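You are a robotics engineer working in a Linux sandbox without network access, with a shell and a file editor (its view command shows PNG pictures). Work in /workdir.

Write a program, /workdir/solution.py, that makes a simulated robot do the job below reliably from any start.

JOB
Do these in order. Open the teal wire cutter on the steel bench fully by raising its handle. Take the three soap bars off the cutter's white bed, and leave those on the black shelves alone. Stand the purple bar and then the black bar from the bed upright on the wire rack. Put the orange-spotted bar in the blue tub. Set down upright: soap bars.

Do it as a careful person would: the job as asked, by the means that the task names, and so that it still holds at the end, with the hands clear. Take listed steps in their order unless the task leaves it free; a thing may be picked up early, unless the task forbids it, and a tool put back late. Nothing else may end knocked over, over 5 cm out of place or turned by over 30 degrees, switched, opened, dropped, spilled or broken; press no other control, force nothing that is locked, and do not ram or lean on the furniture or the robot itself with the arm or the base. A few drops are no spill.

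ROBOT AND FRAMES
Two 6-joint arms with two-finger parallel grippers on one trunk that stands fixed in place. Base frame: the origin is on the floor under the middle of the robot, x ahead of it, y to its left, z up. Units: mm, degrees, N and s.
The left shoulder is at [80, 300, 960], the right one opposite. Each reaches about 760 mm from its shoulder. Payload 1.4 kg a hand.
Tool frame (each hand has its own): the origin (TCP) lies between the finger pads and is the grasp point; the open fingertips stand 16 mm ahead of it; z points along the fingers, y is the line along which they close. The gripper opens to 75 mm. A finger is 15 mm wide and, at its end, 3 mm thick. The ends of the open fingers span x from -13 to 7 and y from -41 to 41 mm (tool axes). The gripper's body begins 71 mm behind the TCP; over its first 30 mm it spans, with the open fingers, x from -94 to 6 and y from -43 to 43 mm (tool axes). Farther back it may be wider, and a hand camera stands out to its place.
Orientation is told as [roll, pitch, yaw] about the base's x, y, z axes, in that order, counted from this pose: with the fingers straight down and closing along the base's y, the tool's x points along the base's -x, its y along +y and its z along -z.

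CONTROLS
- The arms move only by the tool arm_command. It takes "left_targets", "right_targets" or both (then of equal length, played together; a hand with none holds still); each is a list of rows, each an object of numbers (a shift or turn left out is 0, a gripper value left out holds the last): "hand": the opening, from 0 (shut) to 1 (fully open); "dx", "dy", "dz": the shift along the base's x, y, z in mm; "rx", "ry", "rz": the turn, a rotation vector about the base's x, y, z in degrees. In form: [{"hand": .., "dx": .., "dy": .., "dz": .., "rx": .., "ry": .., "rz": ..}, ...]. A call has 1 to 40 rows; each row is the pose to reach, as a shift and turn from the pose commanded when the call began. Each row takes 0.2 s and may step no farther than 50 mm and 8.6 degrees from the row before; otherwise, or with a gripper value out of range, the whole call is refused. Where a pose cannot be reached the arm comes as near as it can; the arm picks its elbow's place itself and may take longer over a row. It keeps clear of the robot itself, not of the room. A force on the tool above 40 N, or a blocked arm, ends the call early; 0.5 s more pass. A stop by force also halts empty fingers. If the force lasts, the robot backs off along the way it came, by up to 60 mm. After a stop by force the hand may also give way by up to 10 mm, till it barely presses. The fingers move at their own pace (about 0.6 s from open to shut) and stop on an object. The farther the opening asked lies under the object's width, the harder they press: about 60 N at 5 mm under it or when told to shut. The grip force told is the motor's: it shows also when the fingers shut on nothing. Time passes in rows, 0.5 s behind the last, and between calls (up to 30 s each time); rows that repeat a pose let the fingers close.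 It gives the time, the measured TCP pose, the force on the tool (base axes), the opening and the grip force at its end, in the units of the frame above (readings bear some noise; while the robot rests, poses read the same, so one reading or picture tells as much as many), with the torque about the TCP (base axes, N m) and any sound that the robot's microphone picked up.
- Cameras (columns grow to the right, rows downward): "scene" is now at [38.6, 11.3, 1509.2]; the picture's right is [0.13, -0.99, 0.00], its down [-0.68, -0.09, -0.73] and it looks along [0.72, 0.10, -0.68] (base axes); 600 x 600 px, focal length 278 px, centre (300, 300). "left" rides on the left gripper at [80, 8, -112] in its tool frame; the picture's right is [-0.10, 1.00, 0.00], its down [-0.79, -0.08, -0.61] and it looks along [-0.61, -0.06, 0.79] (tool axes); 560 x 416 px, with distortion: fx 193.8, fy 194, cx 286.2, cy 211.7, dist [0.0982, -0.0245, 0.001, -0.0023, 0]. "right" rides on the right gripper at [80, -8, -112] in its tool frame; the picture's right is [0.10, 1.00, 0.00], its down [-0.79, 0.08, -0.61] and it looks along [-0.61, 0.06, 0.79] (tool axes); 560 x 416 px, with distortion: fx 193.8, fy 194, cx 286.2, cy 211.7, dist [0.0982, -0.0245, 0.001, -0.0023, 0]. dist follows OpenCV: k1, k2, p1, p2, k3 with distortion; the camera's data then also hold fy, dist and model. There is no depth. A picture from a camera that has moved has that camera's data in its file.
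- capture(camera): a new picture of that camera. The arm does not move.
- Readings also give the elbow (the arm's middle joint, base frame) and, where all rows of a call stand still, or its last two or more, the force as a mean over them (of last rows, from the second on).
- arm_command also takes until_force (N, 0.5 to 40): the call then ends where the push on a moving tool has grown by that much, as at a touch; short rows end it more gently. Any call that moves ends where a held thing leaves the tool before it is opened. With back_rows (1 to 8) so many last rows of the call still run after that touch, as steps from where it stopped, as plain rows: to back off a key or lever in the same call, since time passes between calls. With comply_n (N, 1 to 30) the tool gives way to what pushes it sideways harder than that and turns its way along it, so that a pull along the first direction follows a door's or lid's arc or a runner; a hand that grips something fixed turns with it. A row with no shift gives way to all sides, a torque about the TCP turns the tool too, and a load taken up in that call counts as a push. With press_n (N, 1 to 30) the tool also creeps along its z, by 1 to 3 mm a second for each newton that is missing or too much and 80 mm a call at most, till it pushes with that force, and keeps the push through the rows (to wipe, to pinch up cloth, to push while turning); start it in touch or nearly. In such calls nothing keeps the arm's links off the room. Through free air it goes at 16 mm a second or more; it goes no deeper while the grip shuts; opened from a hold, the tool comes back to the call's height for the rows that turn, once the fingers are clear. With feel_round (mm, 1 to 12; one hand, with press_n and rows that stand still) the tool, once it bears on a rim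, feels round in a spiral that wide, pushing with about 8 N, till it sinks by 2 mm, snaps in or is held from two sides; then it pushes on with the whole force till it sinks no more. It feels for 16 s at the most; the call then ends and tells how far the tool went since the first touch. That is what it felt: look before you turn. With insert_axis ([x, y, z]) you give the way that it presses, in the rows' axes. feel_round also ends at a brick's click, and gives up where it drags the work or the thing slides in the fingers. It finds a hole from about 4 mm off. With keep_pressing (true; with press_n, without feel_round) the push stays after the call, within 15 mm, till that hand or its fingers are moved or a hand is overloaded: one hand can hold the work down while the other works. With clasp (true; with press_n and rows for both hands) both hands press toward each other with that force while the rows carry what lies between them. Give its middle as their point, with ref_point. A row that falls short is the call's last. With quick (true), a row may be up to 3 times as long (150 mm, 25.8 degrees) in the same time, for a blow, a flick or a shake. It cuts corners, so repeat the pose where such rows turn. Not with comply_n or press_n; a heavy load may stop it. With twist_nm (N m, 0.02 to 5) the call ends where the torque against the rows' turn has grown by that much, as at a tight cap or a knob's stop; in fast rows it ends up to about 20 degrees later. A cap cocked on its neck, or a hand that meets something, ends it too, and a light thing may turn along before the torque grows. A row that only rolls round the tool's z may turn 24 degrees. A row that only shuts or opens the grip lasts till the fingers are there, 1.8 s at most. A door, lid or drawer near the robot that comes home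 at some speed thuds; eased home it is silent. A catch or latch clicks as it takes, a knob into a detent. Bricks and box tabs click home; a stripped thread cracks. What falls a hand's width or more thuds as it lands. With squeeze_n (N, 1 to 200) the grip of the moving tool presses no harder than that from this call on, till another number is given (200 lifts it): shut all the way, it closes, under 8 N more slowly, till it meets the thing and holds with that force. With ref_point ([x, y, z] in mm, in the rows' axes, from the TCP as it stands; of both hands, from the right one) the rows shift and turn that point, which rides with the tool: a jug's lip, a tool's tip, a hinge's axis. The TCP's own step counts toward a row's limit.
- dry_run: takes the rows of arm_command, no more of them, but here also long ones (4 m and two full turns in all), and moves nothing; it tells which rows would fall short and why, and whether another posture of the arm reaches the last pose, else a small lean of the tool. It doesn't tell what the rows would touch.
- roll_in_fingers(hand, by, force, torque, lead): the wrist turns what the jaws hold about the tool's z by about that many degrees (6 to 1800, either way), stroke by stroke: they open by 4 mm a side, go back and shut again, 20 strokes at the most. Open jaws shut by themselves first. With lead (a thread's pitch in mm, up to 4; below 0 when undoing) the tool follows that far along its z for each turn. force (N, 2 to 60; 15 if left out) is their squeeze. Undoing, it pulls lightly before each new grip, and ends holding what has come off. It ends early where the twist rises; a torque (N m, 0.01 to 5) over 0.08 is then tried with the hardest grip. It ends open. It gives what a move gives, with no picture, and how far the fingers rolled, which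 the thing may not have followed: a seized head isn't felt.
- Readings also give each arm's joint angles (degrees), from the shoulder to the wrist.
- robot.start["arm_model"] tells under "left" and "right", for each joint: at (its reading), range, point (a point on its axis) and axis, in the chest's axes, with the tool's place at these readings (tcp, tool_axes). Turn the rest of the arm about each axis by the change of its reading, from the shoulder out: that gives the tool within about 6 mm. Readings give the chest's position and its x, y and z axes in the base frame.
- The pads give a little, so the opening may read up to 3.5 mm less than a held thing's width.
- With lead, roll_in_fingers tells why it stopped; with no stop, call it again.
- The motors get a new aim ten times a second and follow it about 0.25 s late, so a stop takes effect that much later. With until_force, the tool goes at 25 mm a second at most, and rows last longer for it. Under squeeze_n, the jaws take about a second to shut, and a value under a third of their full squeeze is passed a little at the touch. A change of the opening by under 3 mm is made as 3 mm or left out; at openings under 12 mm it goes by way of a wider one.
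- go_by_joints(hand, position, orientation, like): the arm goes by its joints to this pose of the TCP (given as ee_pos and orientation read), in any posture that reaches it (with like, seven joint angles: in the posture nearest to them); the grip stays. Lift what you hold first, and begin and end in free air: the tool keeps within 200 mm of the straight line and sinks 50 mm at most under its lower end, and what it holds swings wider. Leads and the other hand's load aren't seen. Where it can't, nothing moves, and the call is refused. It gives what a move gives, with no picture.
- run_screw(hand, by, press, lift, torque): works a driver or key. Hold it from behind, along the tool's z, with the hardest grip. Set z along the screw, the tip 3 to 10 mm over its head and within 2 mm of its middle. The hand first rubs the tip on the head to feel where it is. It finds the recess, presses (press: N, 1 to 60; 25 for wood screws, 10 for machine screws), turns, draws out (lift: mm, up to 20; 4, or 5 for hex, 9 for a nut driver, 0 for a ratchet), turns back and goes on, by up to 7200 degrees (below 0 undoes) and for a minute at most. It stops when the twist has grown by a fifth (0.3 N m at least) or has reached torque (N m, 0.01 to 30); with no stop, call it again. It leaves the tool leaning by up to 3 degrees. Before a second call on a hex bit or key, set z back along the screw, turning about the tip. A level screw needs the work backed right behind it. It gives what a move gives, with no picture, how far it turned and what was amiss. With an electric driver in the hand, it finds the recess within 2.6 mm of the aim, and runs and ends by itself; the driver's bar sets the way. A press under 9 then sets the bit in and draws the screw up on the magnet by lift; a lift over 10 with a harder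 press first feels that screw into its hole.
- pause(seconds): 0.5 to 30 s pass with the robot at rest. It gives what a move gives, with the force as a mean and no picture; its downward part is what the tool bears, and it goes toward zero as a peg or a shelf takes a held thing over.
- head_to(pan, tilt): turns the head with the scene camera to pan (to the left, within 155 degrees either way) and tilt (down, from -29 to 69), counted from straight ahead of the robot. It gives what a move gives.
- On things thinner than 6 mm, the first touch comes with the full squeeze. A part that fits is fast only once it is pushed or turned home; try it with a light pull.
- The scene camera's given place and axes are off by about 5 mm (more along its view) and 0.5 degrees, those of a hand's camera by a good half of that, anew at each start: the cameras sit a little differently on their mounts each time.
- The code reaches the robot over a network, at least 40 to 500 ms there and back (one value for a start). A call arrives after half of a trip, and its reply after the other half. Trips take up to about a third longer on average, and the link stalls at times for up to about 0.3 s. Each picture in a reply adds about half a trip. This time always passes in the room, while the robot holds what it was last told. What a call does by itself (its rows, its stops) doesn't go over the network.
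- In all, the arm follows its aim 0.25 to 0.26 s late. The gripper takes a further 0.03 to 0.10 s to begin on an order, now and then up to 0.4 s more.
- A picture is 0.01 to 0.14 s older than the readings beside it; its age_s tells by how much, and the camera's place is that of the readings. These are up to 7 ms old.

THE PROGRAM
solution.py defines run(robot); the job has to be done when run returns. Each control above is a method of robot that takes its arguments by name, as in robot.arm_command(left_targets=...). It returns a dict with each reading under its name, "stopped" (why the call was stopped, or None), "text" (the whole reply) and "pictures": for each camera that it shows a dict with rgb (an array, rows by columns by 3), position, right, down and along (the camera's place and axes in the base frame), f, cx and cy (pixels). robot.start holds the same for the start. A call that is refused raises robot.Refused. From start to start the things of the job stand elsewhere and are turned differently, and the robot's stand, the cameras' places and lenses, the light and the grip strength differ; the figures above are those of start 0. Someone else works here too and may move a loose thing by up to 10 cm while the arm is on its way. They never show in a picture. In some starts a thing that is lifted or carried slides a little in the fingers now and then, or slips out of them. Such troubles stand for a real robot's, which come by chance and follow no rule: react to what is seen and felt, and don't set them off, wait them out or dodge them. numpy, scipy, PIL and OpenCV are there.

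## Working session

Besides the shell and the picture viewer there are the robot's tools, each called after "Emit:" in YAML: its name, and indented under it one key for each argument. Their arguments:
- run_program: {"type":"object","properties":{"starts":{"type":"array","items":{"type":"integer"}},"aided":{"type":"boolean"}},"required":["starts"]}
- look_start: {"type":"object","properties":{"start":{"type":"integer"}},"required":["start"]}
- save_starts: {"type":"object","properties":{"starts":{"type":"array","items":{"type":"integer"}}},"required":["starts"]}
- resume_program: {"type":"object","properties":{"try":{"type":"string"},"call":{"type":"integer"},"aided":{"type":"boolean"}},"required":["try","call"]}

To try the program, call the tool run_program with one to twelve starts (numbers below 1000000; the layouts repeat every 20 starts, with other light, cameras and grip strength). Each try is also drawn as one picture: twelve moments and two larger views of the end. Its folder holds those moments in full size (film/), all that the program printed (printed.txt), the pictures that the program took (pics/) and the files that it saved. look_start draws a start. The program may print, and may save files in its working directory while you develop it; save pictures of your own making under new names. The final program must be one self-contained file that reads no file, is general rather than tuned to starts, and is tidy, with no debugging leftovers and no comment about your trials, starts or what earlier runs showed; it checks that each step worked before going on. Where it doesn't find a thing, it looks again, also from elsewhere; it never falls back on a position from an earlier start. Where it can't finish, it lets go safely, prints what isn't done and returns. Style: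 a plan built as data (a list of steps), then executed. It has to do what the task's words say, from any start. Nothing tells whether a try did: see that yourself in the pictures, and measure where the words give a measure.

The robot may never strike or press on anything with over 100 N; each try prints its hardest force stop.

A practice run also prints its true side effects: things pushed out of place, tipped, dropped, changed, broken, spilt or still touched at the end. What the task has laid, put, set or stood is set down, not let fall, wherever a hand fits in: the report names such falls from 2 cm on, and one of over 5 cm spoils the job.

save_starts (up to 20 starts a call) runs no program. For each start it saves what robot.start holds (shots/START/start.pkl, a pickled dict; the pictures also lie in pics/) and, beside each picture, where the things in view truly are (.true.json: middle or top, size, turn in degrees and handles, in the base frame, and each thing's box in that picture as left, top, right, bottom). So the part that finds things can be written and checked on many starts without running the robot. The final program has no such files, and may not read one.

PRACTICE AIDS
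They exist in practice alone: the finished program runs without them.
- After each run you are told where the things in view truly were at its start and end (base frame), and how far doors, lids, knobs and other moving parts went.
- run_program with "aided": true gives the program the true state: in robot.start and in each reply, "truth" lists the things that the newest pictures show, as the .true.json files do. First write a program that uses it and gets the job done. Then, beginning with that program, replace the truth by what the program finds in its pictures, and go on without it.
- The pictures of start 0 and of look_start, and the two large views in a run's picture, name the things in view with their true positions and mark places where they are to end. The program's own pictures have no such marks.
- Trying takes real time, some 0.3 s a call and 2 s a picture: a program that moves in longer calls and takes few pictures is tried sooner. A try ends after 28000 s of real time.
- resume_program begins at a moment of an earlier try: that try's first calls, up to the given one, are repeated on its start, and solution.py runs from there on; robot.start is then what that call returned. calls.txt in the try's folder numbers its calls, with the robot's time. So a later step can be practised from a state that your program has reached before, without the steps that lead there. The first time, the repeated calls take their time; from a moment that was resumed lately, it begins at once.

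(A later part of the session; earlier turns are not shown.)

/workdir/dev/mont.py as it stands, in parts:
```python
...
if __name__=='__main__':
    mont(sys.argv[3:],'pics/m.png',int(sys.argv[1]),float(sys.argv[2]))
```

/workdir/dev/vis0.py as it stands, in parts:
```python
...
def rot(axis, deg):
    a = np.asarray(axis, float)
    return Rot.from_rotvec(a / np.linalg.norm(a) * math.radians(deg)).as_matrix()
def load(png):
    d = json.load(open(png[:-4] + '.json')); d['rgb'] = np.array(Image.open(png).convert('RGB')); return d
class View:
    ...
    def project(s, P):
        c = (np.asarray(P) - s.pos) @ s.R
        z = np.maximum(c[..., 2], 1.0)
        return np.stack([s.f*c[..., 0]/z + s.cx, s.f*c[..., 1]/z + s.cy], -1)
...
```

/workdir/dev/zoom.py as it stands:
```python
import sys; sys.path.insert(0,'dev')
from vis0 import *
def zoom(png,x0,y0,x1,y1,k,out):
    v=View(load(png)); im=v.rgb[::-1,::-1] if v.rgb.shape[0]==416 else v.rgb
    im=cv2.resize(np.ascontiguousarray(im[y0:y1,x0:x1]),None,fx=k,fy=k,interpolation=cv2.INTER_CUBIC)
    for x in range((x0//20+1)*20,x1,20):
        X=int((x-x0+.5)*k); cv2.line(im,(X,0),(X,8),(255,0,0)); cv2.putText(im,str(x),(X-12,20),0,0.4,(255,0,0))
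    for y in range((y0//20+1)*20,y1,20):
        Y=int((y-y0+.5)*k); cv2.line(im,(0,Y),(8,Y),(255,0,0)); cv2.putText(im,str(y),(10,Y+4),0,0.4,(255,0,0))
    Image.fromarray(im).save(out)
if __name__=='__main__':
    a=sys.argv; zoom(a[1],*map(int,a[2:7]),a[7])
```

View /workdir/pics/a.png

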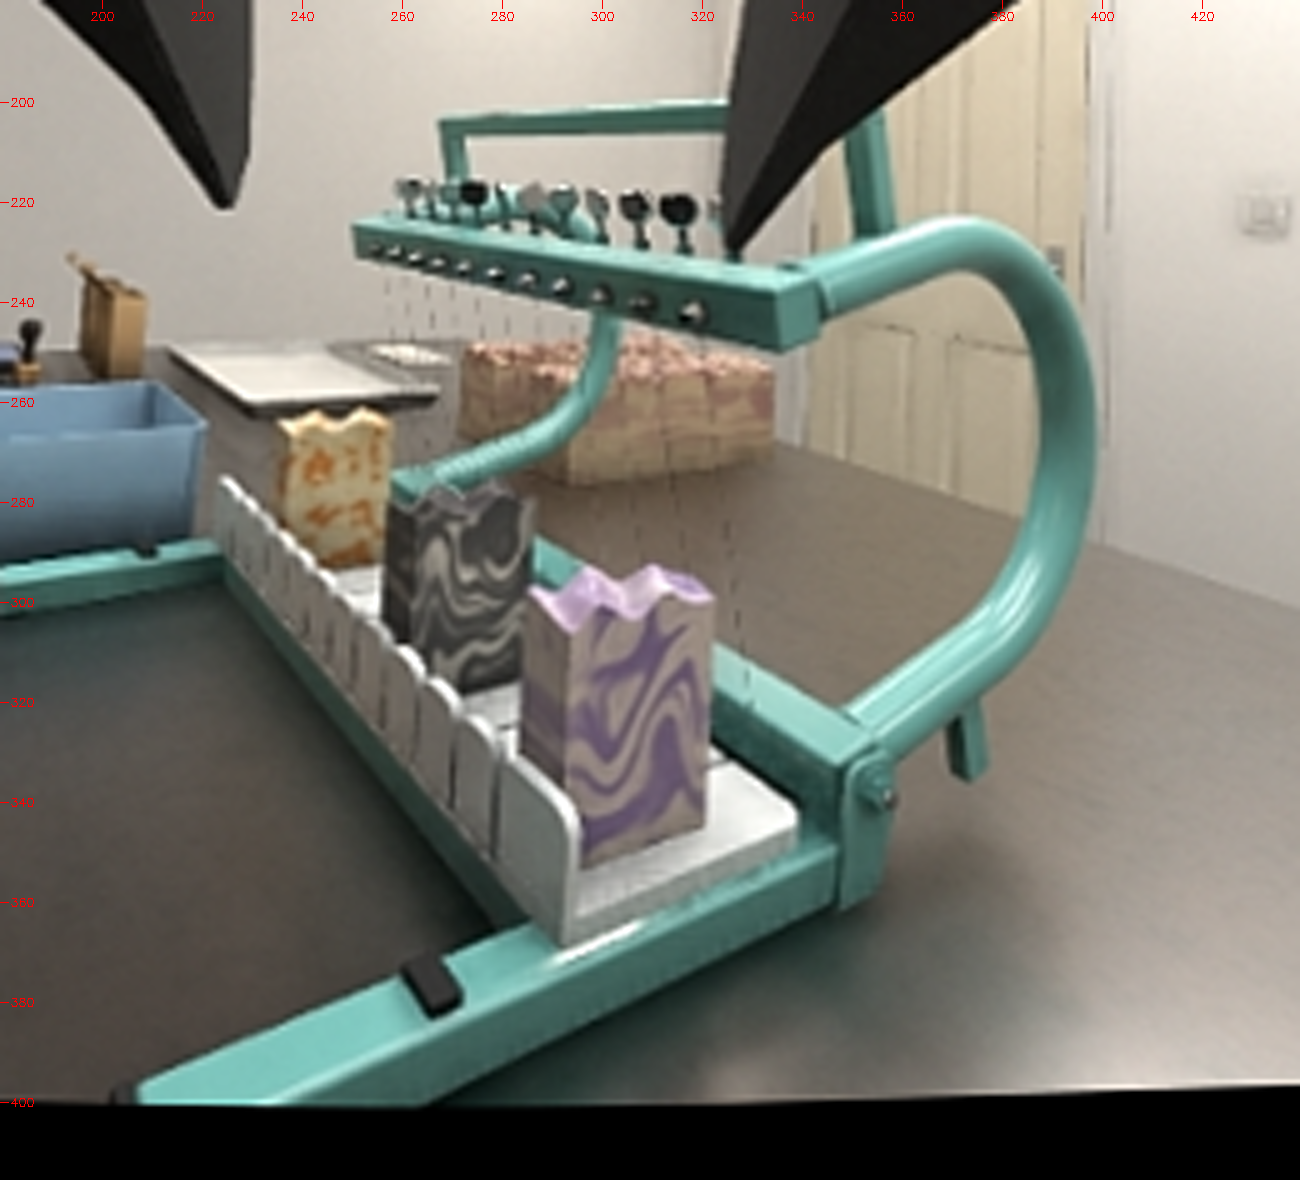

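```bash
cd /workdir && cat > dev/fit0.py <<'E'
from vis0 import *
import itertools
PAR = dict(legy=177, legw=19, legz0=4, legz1=23, legx0=-258, crossx=-135, crossz0=4, bedx1=-22, bedy=183, bedz0=23, fx0=-137, fx1=-129, fz=63, backh=12.5, backy=187,
           pegu=181, pegw=0, pegh=12.5, pegy=189, hu=244.4, hw=68.2, hh=7.5, hy=185, su=215, sw=52, padx=-180)
def box(lo, hi, tag, R=np.eye(3), o=np.zeros(3)):
    lo, hi = np.array(lo, float), np.array(hi, float)
    return (R @ ((lo+hi)/2) + o, np.abs(hi-lo)/2, R, tag)
def beam(a, b, h, tag):
    a, b = np.array(a, float), np.array(b, float); d = b-a; L = np.linalg.norm(d); d /= L
    R = np.array([d, [0, 1, 0], np.cross(d, [0, 1, 0])]).T
    return ((a+b)/2, np.array([L/2, h, h]), R, tag)
ARCH = [(0, 10), (0, 60), (14, 100), (48, 128), (90, 138), (132, 128), (166, 100), (181, 60), (181, 10)]
def cutter(p, ang):
    B = []
    for s in (-1, 1):
        y0, y1 = s*(p['legy']-p['legw']/2), s*(p['legy']+p['legw']/2)
        B.append(box((p['legx0'], y0, p['legz0']), (10, y1, p['legz1']), 'teal'))
        B.append(box((-265, y0, p['legz0']), (p['legx0'], y1, p['legz1']), 'black'))
        B.append(box((p['padx']-6, s*(p['legy']-7), p['legz1']), (p['padx']+6, s*(p['legy']+7), p['legz1']+5), 'black'))
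    B.append(box((p['crossx'], -p['legy'], p['crossz0']), (p['crossx']+19, p['legy'], p['legz1']), 'teal'))
    B.append(box((p['fx1'], -p['bedy'], p['bedz0']), (p['bedx1'], p['bedy'], 33), 'white'))
    B.append(box((p['fx0'], -p['bedy'], p['bedz0']), (p['fx1'], p['bedy'], p['fz']), 'white'))
    R = rot([0, 1, 0], ang); o = np.array([0, 0, 41.0])
    mv = lambda u, y, w: R @ np.array([-u, y, w]) + o
    B.append(box((-p['backh'], -p['backy'], -p['backh']), (p['backh'], p['backy'], p['backh']), 'teal', R, o))
    B.append(box((-p['pegu']-p['pegh'], -p['pegy'], p['pegw']-p['pegh']), (-p['pegu']+p['pegh'], p['pegy'], p['pegw']+p['pegh']), 'teal', R, o))
    B.append(box((-p['hu']-p['hh'], -p['hy'], p['hw']-p['hh']), (-p['hu']+p['hh'], p['hy'], p['hw']+p['hh']), 'teal', R, o))
    B.append(box((-220, -148, 12), (-170, 158, 26), 'metal', R, o))
    for s in (-1, 1):
        y = s*177
        B.append(beam(mv(p['pegu'], y, p['hw']), mv(p['hu'], y, p['hw']), p['hh'], 'teal'))
        for a, b in zip(ARCH, ARCH[1:]): B.append(beam(mv(a[0], y, a[1]), mv(b[0], y, b[1]), 10, 'round'))
    return B
def shift(B, o, yaw=0):
    Z = rot([0, 0, 1], yaw)
    return [(Z @ c + o, h, Z @ R, t) for c, h, R, t in B]
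SIGNS = np.array(list(itertools.product((-1, 1), repeat=3)), float)
EDGES = [(i, j) for i in range(8) for j in range(i) if bin(i ^ j).count('1') == 1]
def corners(b): return b[0] + (SIGNS*b[1]) @ b[2].T
def cast(B, eye, D):
    C = np.array([b[0] for b in B]); H = np.array([b[1] for b in B]); R = np.array([b[2] for b in B])
    o = np.einsum('bi,bij->bj', eye - C, R); d = np.einsum('ni,bij->nbj', D, R)
    d = np.where(np.abs(d) < 1e-9, 1e-9, d)
    t1, t2 = (-H - o)/d, (H - o)/d
    a, b = np.minimum(t1, t2).max(2), np.maximum(t1, t2).min(2)
    t = np.where((a <= b) & (a > 0), a, np.inf)
    k = t.argmin(1); t = t.min(1)
    return np.where(np.isfinite(t), k, -1), t
def tealness(rgb):
    c = cv2.GaussianBlur(rgb.astype(np.float32), (0, 0), 0.7)
    r, g, b = c[..., 0], c[..., 1], c[..., 2]
    return np.clip(np.minimum(g - r, 2.5*(g - b) + 0.5*(g - r)), 0, None) / (np.sqrt(g + 10)*3.5)
def draw(v, B, out=None, k=2, pts=None):
    im = cv2.resize(v.rgb, None, fx=k, fy=k, interpolation=cv2.INTER_CUBIC)
    for b in B:
        c = corners(b)
        for i, j in EDGES:
            P = np.linspace(c[i], c[j], max(2, int(np.linalg.norm(c[i]-c[j])/3)))
            D = P - v.pos; L = np.linalg.norm(D, axis=1); _, t = cast(B, v.pos, D/L[:, None])
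            ok = (t > L - 1) & (D @ v.R[:, 2] > 20)
            for u in v.project(P[ok]):
                if np.abs(u).max() < 2000: cv2.circle(im, tuple(((u+.5)*k-.5).round().astype(int).tolist()), 0, (255, 0, 0) if b[3] != 'round' else (255, 200, 0))
    if pts is not None:
        for u in pts: cv2.circle(im, tuple(((u+.5)*k-.5).round().astype(int).tolist()), 1, (0, 0, 255))
    if v.rgb.shape[0] == 416: im = im[::-1, ::-1]
    return np.ascontiguousarray(im)
def tile(ims, cols, out):
    h = max(i.shape[0] for i in ims); w = max(i.shape[1] for i in ims)
    W = np.zeros((h*((len(ims)+cols-1)//cols), w*cols, 3), np.uint8)
    for k, i in enumerate(ims):
        if i.ndim == 2: i = np.dstack([i]*3)
        W[k//cols*h:k//cols*h+i.shape[0], k % cols*w:k % cols*w+i.shape[1]] = i
    Image.fromarray(W).save(out)
E
cat > /tmp/t.py <<'E'
import sys; sys.path.insert(0,'dev')
from fit0 import *
P='runs/004_start9/pics/'
ims=[]
for f,a in (('070_right',76.4),('051_left',76.4),('059_left',76.4),('012_right',50)):
    v=View(load(P+f+'.png')); ims.append(draw(v,shift(cutter(PAR,a),np.array([700,100,890])),k=1.7))
tile(ims,2,'pics/m.png')
E
python3 /tmp/t.py
```

```text
(no output)
```

View /workdir/pics/m.png

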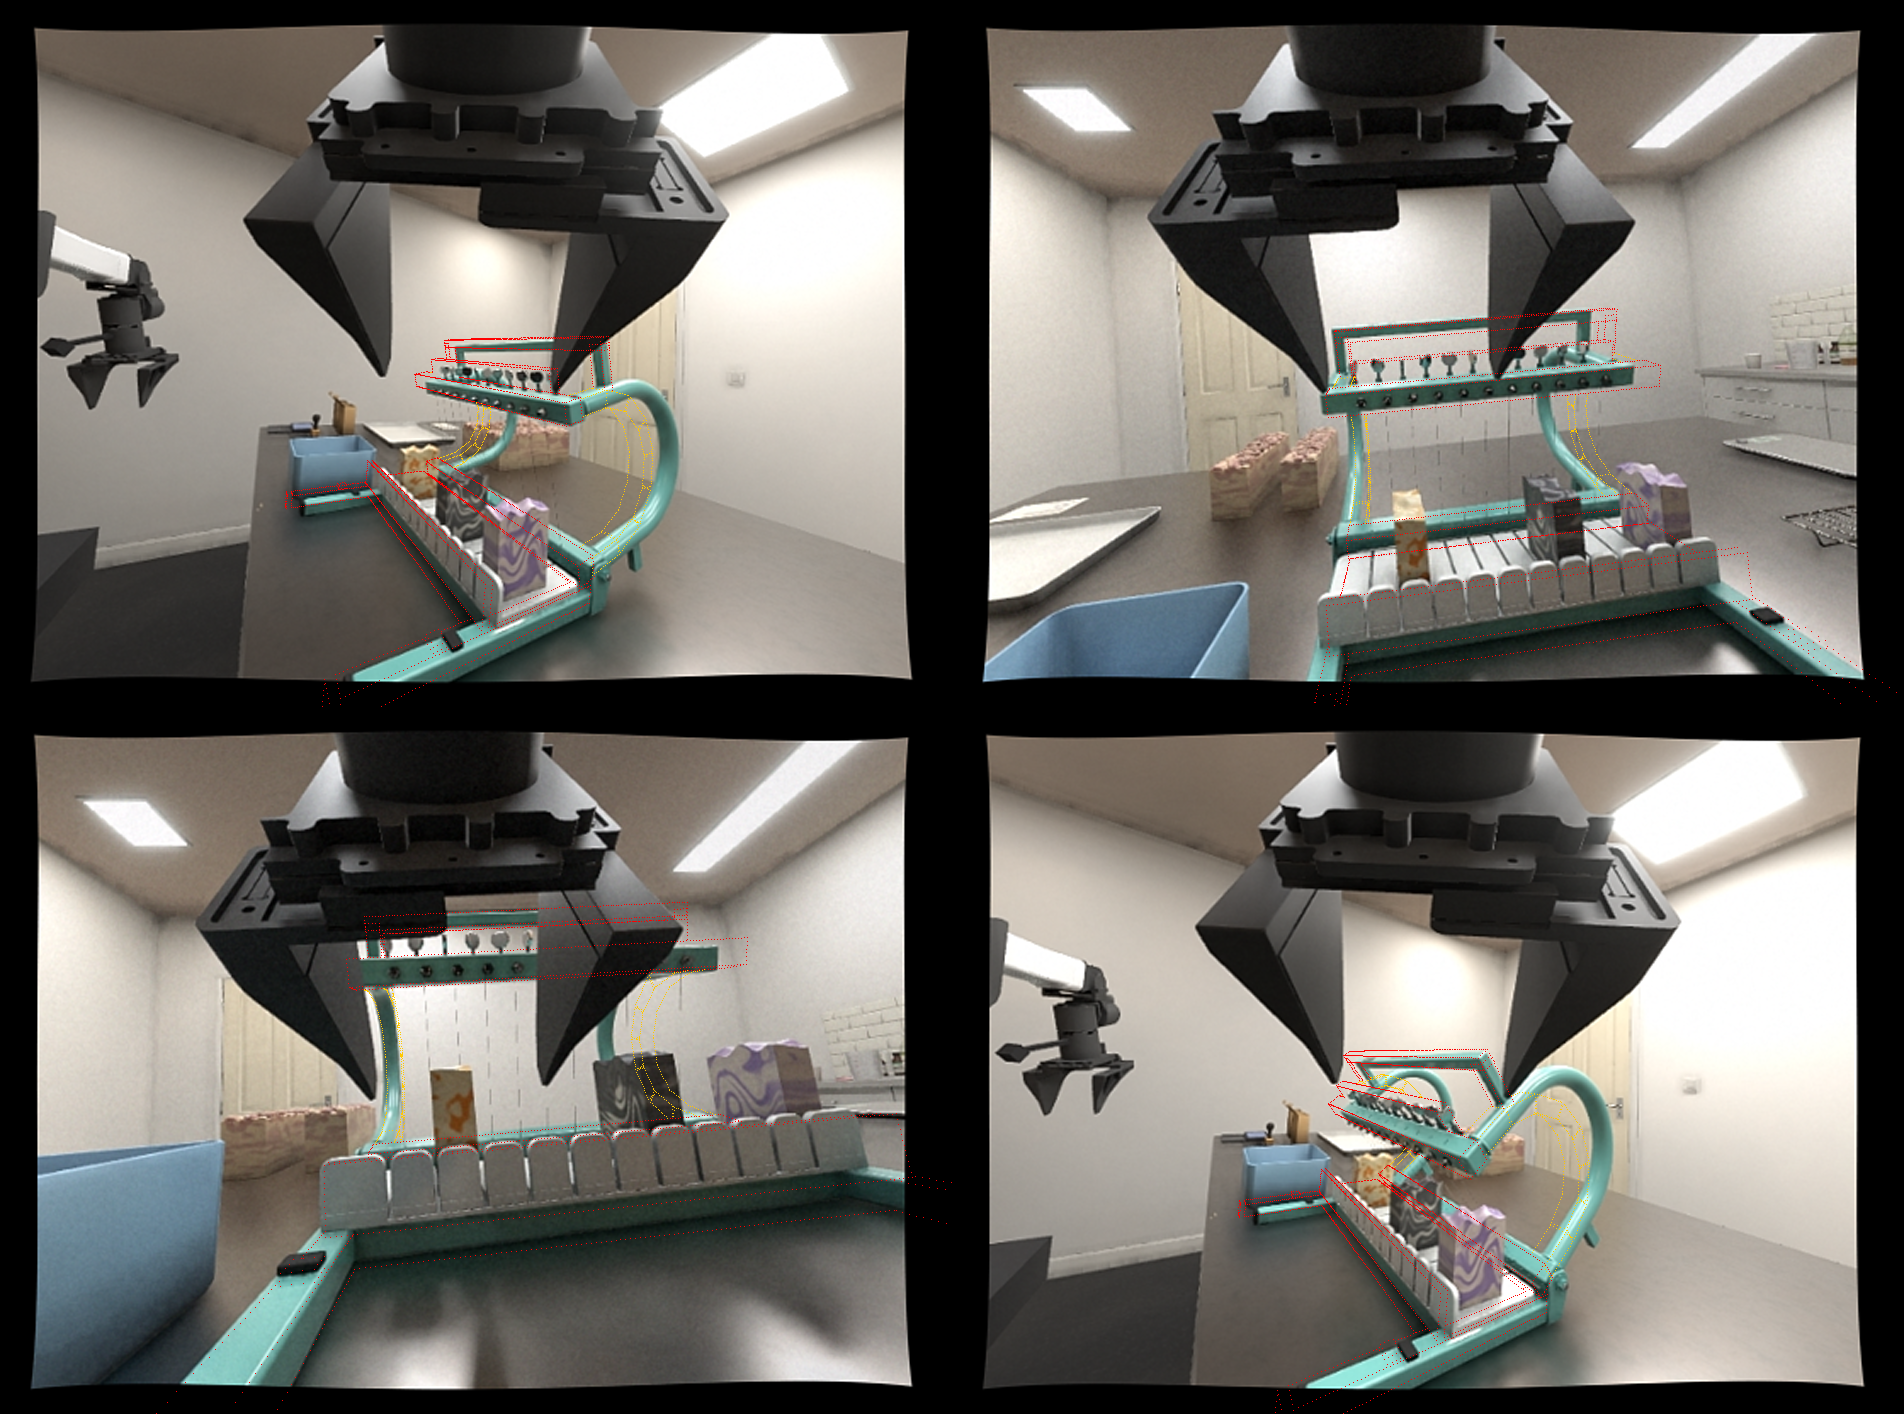

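```bash
cd /workdir && cat > /tmp/t.py <<'E'
import sys; sys.path.insert(0,'dev')
from fit0 import *
from zoom import zoom
P='runs/004_start9/pics/'
zoom(P+'026_left.png',90,0,430,250,2.8,'/tmp/a.png'); zoom(P+'029_left.png',90,0,430,250,2.8,'/tmp/b.png')
tile([np.array(Image.open(f)) for f in('/tmp/a.png','/tmp/b.png')],2,'pics/m.png')
E
python3 /tmp/t.py
```

```text
(no output)
```

View /workdir/pics/m.png

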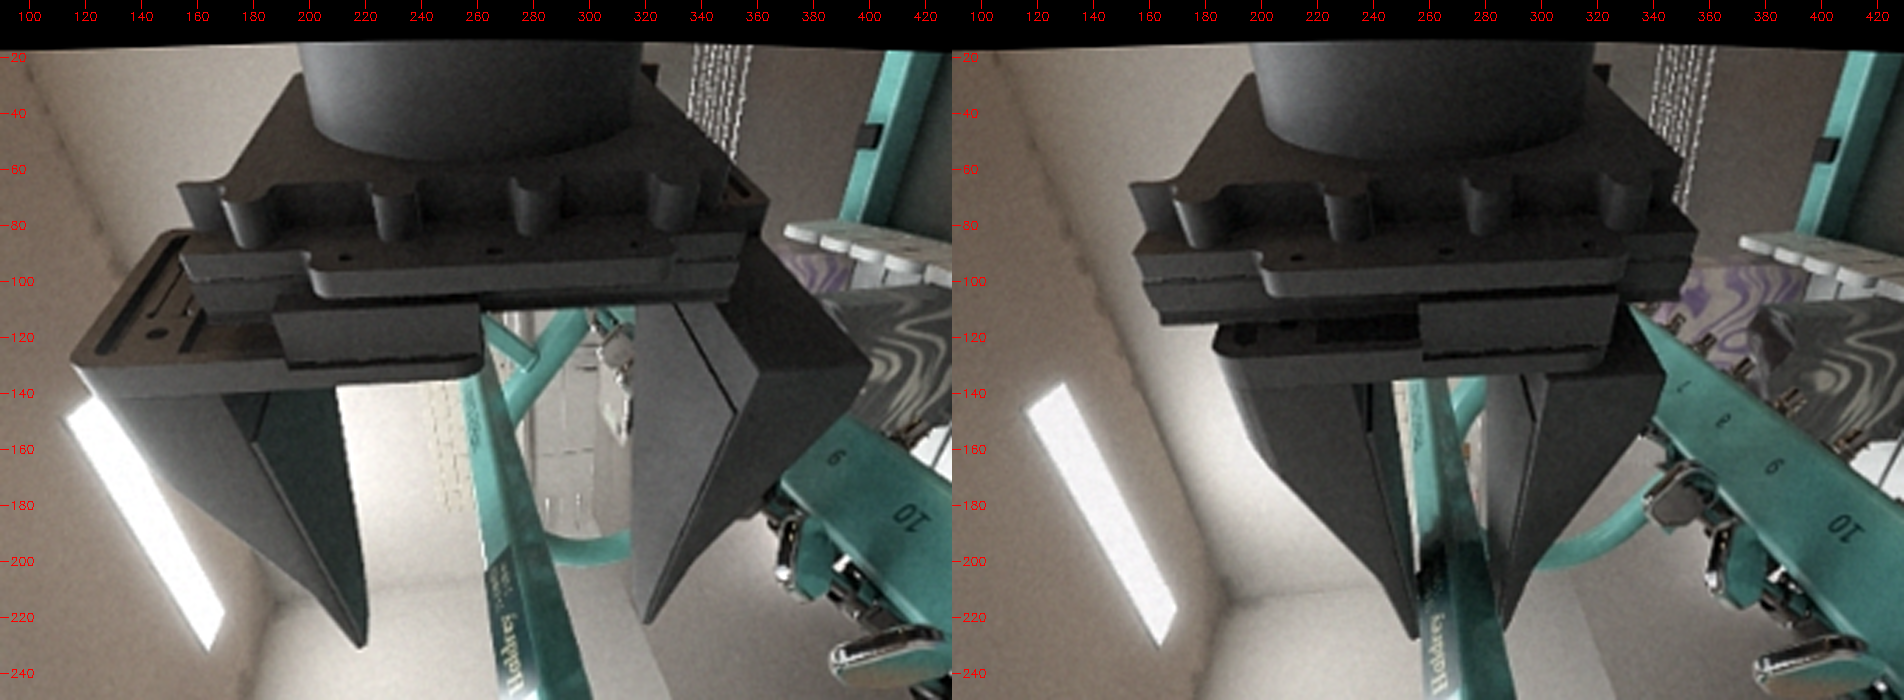

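```bash
cd /workdir && cat > /tmp/t.py <<'E'
import sys; sys.path.insert(0,'dev')
from fit0 import *
pic=dict(f=193.8,cx=286.2,cy=211.7,position=[80,8,-112],right=[-0.098,0.9952,0],down=[-0.7864,-0.0775,-0.6124],along=[-0.6099,-0.06,0.7906],rgb=np.zeros((416,560,3),np.uint8))
v=View(pic)
def tri(a,b,dy):
    ra=v.ray(np.array([559,415])-a); rb=v.ray(np.array([559,415])-b)
    t=np.linalg.lstsq(np.array([ra,-rb]).T,-np.array([0,dy,0]),rcond=None)[0]
    return (v.pos+t[0]*ra).round(1)
print(tri((115,128),(182,122),-27.2),tri((219,230),(254,227),-27.2),tri((152,174),(203,168),-27.2),tri((400,130),(345,135),27.2),tri((320,222),(287,225),27.2),tri((262,130),(323,126),-27.2),tri((353,147),(299,152),27.2))
def on(a,ax,val):
    r=v.ray(np.array([559,415])-a); return (v.pos+r*(val-v.pos[ax])/r[ax]).round(1)
print(on((209,137),1,37.5),on((316,112),1,-37.5),on((316,190),1,-37.5),on((221,205),1,37.5),on((363,70),2,-68),on((148,82),2,-68))
print([on(p,2,-90) for p in((153,65),(197,25),(320,25),(352,60))],[on(p,0,0) for p in((155,90),(355,84),(163,115),(350,107))])
E
python3 /tmp/t.py
```

```text
[  0.7  65.4 -68. ] [ 0.3 42.2 19.9] [ -2.2  65.1 -39.4] [  1.3 -61.3 -59.9] [ -0.7 -38.6  22.4] [  2.7   5.1 -64.7] [  3.3 -39.6 -53.1]
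[-31.5  37.5 -40.9] [-57.  -37.5 -40.3] [-21.7 -37.5   6.6] [-9.8 37.5  1.6] [-51.8 -60.7 -68. ] [-46.   65.6 -68. ]
[array([  3.3,  39.1, -90. ]), array([-53.1,  33. , -90. ]), array([-47. , -28.2, -90. ]), array([  4.9, -26.2, -90. ])] [array([ -0. ,  43.4, -81.4]), array([  0. , -32.3, -80.6]), array([  0. ,  44.6, -72. ]), array([  0. , -33.2, -71.6])]
```

```bash
cd /workdir && cat >> dev/fit0.py <<'E'

FINGER = [(2, 0, 19), (2, 3, 19), (-8, 0, 17), (-8, 3, 17), (-22, 0, 6), (-57, 0, -40), (-57, 0, -68), (-57, 27, -68), (3, 0, -68), (3, 27, -68), (0, 27, -42)]
def grip_mask(v, hand, width, grow=7):
    s = 1 if hand == 'left' else -1
    t = View(dict(f=v.f, cx=v.cx, cy=v.cy, position=[80, 8*s, -112], right=[-0.098*s, 0.9952, 0], down=[-0.7864, -0.0775*s, -0.6124], along=[-0.6099, -0.06*s, 0.7906], rgb=v.rgb))
    F = np.array(FINGER, float) + (0, width/2, 0)
    hulls = [F, F*(1, -1, 1), corners(box((-60, -43, -92), (6, 43, -62), '')), corners(box((-60, -30, -150), (-14, 30, -90), ''))]
    m = np.zeros(v.valid.shape, np.uint8)
    for H in hulls: cv2.fillConvexPoly(m, cv2.convexHull(t.project(H).round().astype(np.int32)), 1)
    return cv2.dilate(m, cv2.getStructuringElement(cv2.MORPH_ELLIPSE, (2*grow+1,)*2)) > 0
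def sample(img, uv):
    sh = uv.shape[:-1]; u = uv.reshape(-1, 2).astype(np.float32)
    n = len(u); pad = (-n) % 1000
    u = np.vstack([u, np.zeros((pad, 2), np.float32)]).reshape(-1, 1000, 2)
    return cv2.remap(img, u, None, cv2.INTER_LINEAR, borderValue=0).reshape(-1)[:n].reshape(sh)
def coarse(v, B):
    T = np.clip((tealness(v.rgb) - 0.25)/0.25, 0, 1).astype(np.float32)
    S = cv2.GaussianBlur((T - 0.4)*v.valid, (0, 0), 2).astype(np.float32)
    g = np.stack(np.meshgrid(np.arange(0, 560, 4), np.arange(0, 416, 4)), -1)
    D = v.ray(g).reshape(-1, 3); k, _ = cast(B, v.pos, D)
    teal = np.array([b[3] in ('teal', 'round') for b in B] + [False])[k]
    pts = D[teal] @ v.R
    if len(pts) > 900: pts = pts[np.random.default_rng(0).choice(len(pts), 900, replace=False)]
    G = np.array(list(itertools.product(np.arange(-9, 9.1, 1), np.arange(-9, 9.1, 1), np.arange(-6, 6.1, 2))))
    Rs = Rot.from_rotvec(np.radians(G)).as_matrix()
    c = np.einsum('ni,gij->gnj', pts, Rs)
    sc = sample(S, v.f*c[..., :2]/c[..., 2:] + (v.cx, v.cy)).mean(1) - 0.0003*(G**2).sum(1)
    v.R = v.R @ Rs[sc.argmax()].T
    return G[sc.argmax()], sc.max()
def edge_points(v, B, step=7):
    out = []
    for n, b in enumerate(B):
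        if b[3] not in ('teal', 'white'): continue
        e = (v.pos - b[0]) @ b[2]
        for i, j in EDGES:
            ax = [a for a in range(3) if SIGNS[i][a] == SIGNS[j][a]]
            front = [e[a]*SIGNS[i][a] > b[1][a] for a in ax]
            if front[0] == front[1]: continue
            L = np.linalg.norm((SIGNS[i]-SIGNS[j])*b[1]); m = int(L/step)
            for t in (np.arange(m)+.5)/max(m, 1): out.append((n, *(SIGNS[i]*(1-t) + SIGNS[j]*t), *(SIGNS[j]-SIGNS[i])/2))
    out = np.array(out); idx = out[:, 0].astype(int); loc = out[:, 1:4]
    P = place(B, idx, loc); R = np.array([b[2] for b in B])[idx]
    uv = v.project(P); tg = v.project(P + np.einsum('nij,nj->ni', R, out[:, 4:])) - uv
    nrm = tg[:, ::-1]*(1, -1) / (np.linalg.norm(tg, axis=1, keepdims=True) + 1e-9)
    cen = v.project(place(B, idx, loc*(1 - 0.3*(1-np.abs(out[:, 4:])))))
    nrm *= np.sign(((uv - cen)*nrm).sum(1))[:, None]
    ki, _ = cast(B, v.pos, v.ray(uv - nrm*0.7)); ko, to = cast(B, v.pos, v.ray(uv + nrm*2.5))
    tags = np.array([b[3] for b in B] + ['none'])
    tin, tout = tags[ki], tags[ko]
    dist = np.linalg.norm(P - v.pos, axis=1)
    val = v.valid.astype(np.float32)
    ok = (ki == idx) & ((P - v.pos) @ v.R[:, 2] > 30) & (sample(val, uv + nrm*3) > .99) & (sample(val, uv - nrm*3) > .99)
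    ok &= np.where(tin == 'teal', np.isin(tout, ('none', 'white', 'black')), np.isin(tout, ('teal',)) & (to > dist - 2) | (tout == 'none') & EXTRA[0])
    sign = np.where(tin == 'teal', 1.0, np.where(tout == 'teal', -1.0, 0.0))
    return idx[ok], loc[ok], uv[ok], nrm[ok], sign[ok]
EXTRA = [False]
def place(B, idx, loc):
    C = np.array([b[0] for b in B])[idx]; H = np.array([b[1] for b in B])[idx]; R = np.array([b[2] for b in B])[idx]
    return C + np.einsum('nij,nj->ni', R, loc*H)
def match(v, B, reach):
    idx, loc, uv, nrm, sign = edge_points(v, B)
    s = np.arange(-reach-1, reach+1.01, 0.5)
    at = uv[:, None] + nrm[:, None]*s[None, :, None]
    pr = sample(v.teal, at)*sign[:, None]
    if EXTRA[0]:
        L = np.log(cv2.GaussianBlur(v.rgb.astype(np.float32).mean(2), (0, 0), .7) + 20)
        pr = np.where(sign[:, None] == 0, sample(L, at), pr)
    g = (pr[:, :-4] - pr[:, 4:]) * (sample(v.valid.astype(np.float32), at)[:, 2:-2] > .99); s = s[2:-2]
    k = (g*(1 - 0.5*(s/reach)**2)).argmax(1); n = np.arange(len(k))
    km, kp = np.maximum(k-1, 0), np.minimum(k+1, len(s)-1)
    a, b, c = g[n, km], g[n, k], g[n, kp]
    off = s[k] + 0.5*np.clip(0.5*(a-c)/np.minimum(a-2*b+c, -1e-6), -1, 1)
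    ok = b > 0.1
    return idx[ok], loc[ok], (uv + nrm*off[:, None])[ok], nrm[ok], np.minimum(b[ok]/0.4, 1), len(idx)
def moved(v, pos0, R0, x):
    v.pos = pos0 + x[:3]; v.R = Rot.from_rotvec(np.radians(x[3:6])).as_matrix() @ R0
def refine(v, B, pos0, R0, sp=8, sr=4, reaches=(10, 7, 5, 3, 2.5)):
    from scipy.optimize import least_squares
    v.teal = tealness(v.rgb).astype(np.float32)
    x = np.r_[v.pos - pos0, np.degrees(Rot.from_matrix(v.R @ R0.T).as_rotvec())]
    for reach in reaches:
        idx, loc, tgt, nrm, w, n = match(v, B, reach); P = place(B, idx, loc)
        def res(x):
            moved(v, pos0, R0, x)
            return np.r_[((v.project(P) - tgt)*nrm).sum(1)*w*0.6, x[:3]/sp, x[3:]/sr]
        x = least_squares(res, x, loss='cauchy', f_scale=max(0.5, reach/5)).x
        moved(v, pos0, R0, x)
    e = ((v.project(P) - tgt)*nrm).sum(1)
    return x, n, (np.abs(e) < 1.2).sum()/n, tgt
E
cat > dev/bundle.py <<'E'
import sys; sys.path.insert(0,'dev')
from fit0 import *
import fit0
from scipy.optimize import least_squares
O=np.array([700,100,890.])
bars=[]
for (x,y,yaw) in((605,-56,-2),(605,56,2),(605,200,0)):
    bars+=shift([box((-32,-15,33),(32,15,119),'soap')],np.array([x,y,890.]),yaw)
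bars+=shift([box((-77,-77,0),(77,77,80),'tub')],np.array([500,410,890.]))
L=[('003','013_left',50),('003','015_left',50),('003','018_left',50),('003','020_left',50),('003','031_right',50),('003','034_right',50),('003','023_left',50),
('004','012_right',50),('004','021_left',50),('004','026_left',50),('004','048_left',76.4),('004','051_left',76.4),('004','054_left',76.4),('004','057_left',76.4),('004','059_left',76.4),('004','062_left',76.4),('004','070_right',76.4),('004','075_right',76.4),('004','077_right',76.4),('004','008_scene',50),('004','066_scene',76.4),('003','006_scene',50)]
V=[]
p=dict(PAR)
try: p.update(json.load(open('dev/par.json')))
except: pass
for r,f,a in L:
    v=View(load(f'runs/{r}_start9/pics/{f}.png')); v.pos0,v.R0,v.ang,v.name=v.pos.copy(),v.R.copy(),a,f
    B=shift(cutter(p,a),O)+bars
    if 'scene' not in f:
        v.valid&=~grip_mask(v,f.split('_')[1],75); g=coarse(v,B)
    v.x,n,fr,_=refine(v,B,v.pos0,v.R0); V.append(v)
keys=[k for k in p if k not in('su','sw','padx','hu','hw')]
fit0.EXTRA[0]=True
for it,reach in enumerate((5,4,3,2.5,2)):
    M=[match(v,shift(cutter(p,v.ang),O)+bars,reach) for v in V]
    def res(z):
        q=dict(p); q.update(zip(keys,z[:len(keys)])); Bs={a:shift(cutter(q,a),O) for a in(50,76.4)}; out=[]
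        for k,(v,m) in enumerate(zip(V,M)):
            x=z[len(keys)+6*k:][:6]; moved(v,v.pos0,v.R0,x)
            out+=[((v.project(place(Bs[v.ang],m[0],m[1]))-m[2])*m[3]).sum(1)*m[4],x[:3]/8,x[3:]/4]
        return np.concatenate(out+[(z[:len(keys)]-[PAR[k] for k in keys])/10])
    z=least_squares(res,np.r_[[p[k] for k in keys],np.concatenate([v.x for v in V])],loss='cauchy',f_scale=max(.6,reach/4),max_nfev=12).x
    res(z); p.update(zip(keys,z[:len(keys)]))
    for k,v in enumerate(V): v.x=z[len(keys)+6*k:][:6]
print({k:round(float(x),1) for k,x in p.items()}); json.dump(p,open('dev/par.json','w'))
for v in V:
    s=1 if 'left' in v.name else -1
    C=np.array([[-0.098*s,0.9952,0],[-0.7864,-0.0775*s,-0.6124],[-0.6099,-0.06*s,0.7906]]).T
    tc=C.T@(-np.array([80,8*s,-112]))
    print(v.name,v.x.round(1),'tcp err',(v.pos+v.R@tc-v.pos0-v.R0@tc).round(1),'rot tool',(C@v.R0.T@v.x[3:]).round(1))
tile([draw(V[i],shift(cutter(p,V[i].ang),O)+bars,k=1.7) for i in(16,11,14,5)],2,'pics/m.png')
E
time python3 dev/bundle.py
```

```text
{'legy': 176.7, 'legw': 24.0, 'legz0': 3.8, 'legz1': 20.1, 'legx0': -252.4, 'crossx': -137.5, 'crossz0': 7.2, 'bedx1': -21.0, 'bedy': 182.6, 'bedz0': 21.8, 'fx0': -137.8, 'fx1': -129.4, 'fz': 61.8, 'backh': 11.9, 'backy': 192.1, 'pegu': 179.2, 'pegw': -0.3, 'pegh': 11.6, 'pegy': 183.8, 'hu': 244.4, 'hw': 68.2, 'hh': 6.4, 'hy': 183.1, 'su': 215.0, 'sw': 52.0, 'padx': -180.0}
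013_left [-5.7 18.7  3.  -2.2  1.6 -2.7] tcp err [-7.9 10.5  0.2] rot tool [3.3 1.6 1.3]
015_left [-3.3  4.2 -6.2  0.2  0.5 -1.8] tcp err [-3.5 -0.2 -7.3] rot tool [1.4 0.5 1.2]
018_left [ -3.6   9.8 -41.9   0.4  -6.4  -2.1] tcp err [ -5.2   4.6 -26.7] rot tool [ 1.5 -6.4  1.5]
020_left [ 27.   -1.4 -18.4  -3.5  -0.2  -2.2] tcp err [ 23.   -7.  -11.6] rot tool [ 3.  -2.8  0.6]
031_right [ -3.  -10.5  -1.6   0.6   2.5   1.7] tcp err [-6.1 -6.2 -6.7] rot tool [-1.8  2.4 -0.8]
034_right [  0.5   9.7 -18.7   1.8   0.4   0.9] tcp err [ -1.6  12.1 -15.6] rot tool [-1.6 -1.3  0.1]
023_left [  0.2 -32.6 -26.3  -2.8  -4.8  -0.7] tcp err [  1.9 -35.1 -15. ] rot tool [-1.7 -5.   2. ]
012_right [-6.9 -6.4 -7.7  1.8  0.2  1.3] tcp err [-9.6 -4.9 -4.4] rot tool [-1.8 -1.3  0.2]
021_left [ 1.7 16.4 -0.4  2.  -1.1 -2.8] tcp err [-3.1 12.1 -2. ] rot tool [-0.7 -2.8  2.1]
026_left [ 4.5  2.6  1.5  2.  -0.4 -2.7] tcp err [-0.2 -1.5 -1.4] rot tool [-0.  -2.7  2. ]
048_left [ -8.8  19.3 -11.    1.9  -3.5  -2.5] tcp err [-12.3  15.6  -8.5] rot tool [-3.2 -2.3  2.5]
051_left [-7.6  2.5 -4.  -0.1  0.  -2.3] tcp err [-8.  -2.9 -4.1] rot tool [1.9 0.  1.2]
054_left [-5.7  1.1 -3.5 -0.2  0.8 -1.6] tcp err [-6.3 -2.7 -5.3] rot tool [1.2 0.8 1. ]
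057_left [-2.6  5.4 -5.1  0.2 -0.1 -2.4] tcp err [-3.  -0.5 -4.9] rot tool [ 2.  -0.1  1.4]
059_left [-1.6  8.6 -6.   0.1 -0.4 -2.9] tcp err [-2.3  1.6 -5. ] rot tool [ 2.5 -0.4  1.5]
062_left [-6.6  5.9 -3.8 -1.1 -1.9 -1.9] tcp err [-9.3  2.2  1.4] rot tool [ 1.6 -2.1  1.1]
070_right [-4.9 -7.6 -5.2  1.7  0.5  1.4] tcp err [-7.8 -5.9 -2.3] rot tool [-2.  -1.1  0.3]
075_right [-5.2 -8.  -5.2  0.2  2.2  1.9] tcp err [ -6.6  -3.5 -10.5] rot tool [-1.4  2.3 -1.2]
077_right [22.9 -9.2 -3.4 -0.   1.4  2.8] tcp err [22.6 -2.5 -6.7] rot tool [-2.4  1.4 -1.4]
008_scene [ 3.7 -9.  -2.   0.3  0.6  0.5] tcp err [ 2.6 -7.7 -3. ] rot tool [ 0.4 -0.6  0.3]
066_scene [-10.8  -6.7 -13.5   0.2  -0.7   0.3] tcp err [ -9.7  -5.8 -12.2] rot tool [0.4 0.7 0.1]
006_scene [ 4.1 -9.  -1.7  0.4  0.7  0.5] tcp err [ 2.9 -7.6 -2.8] rot tool [ 0.5 -0.7  0.3]
real	0m33.197s
user	0m42.329s
sys	0m0.500s
```

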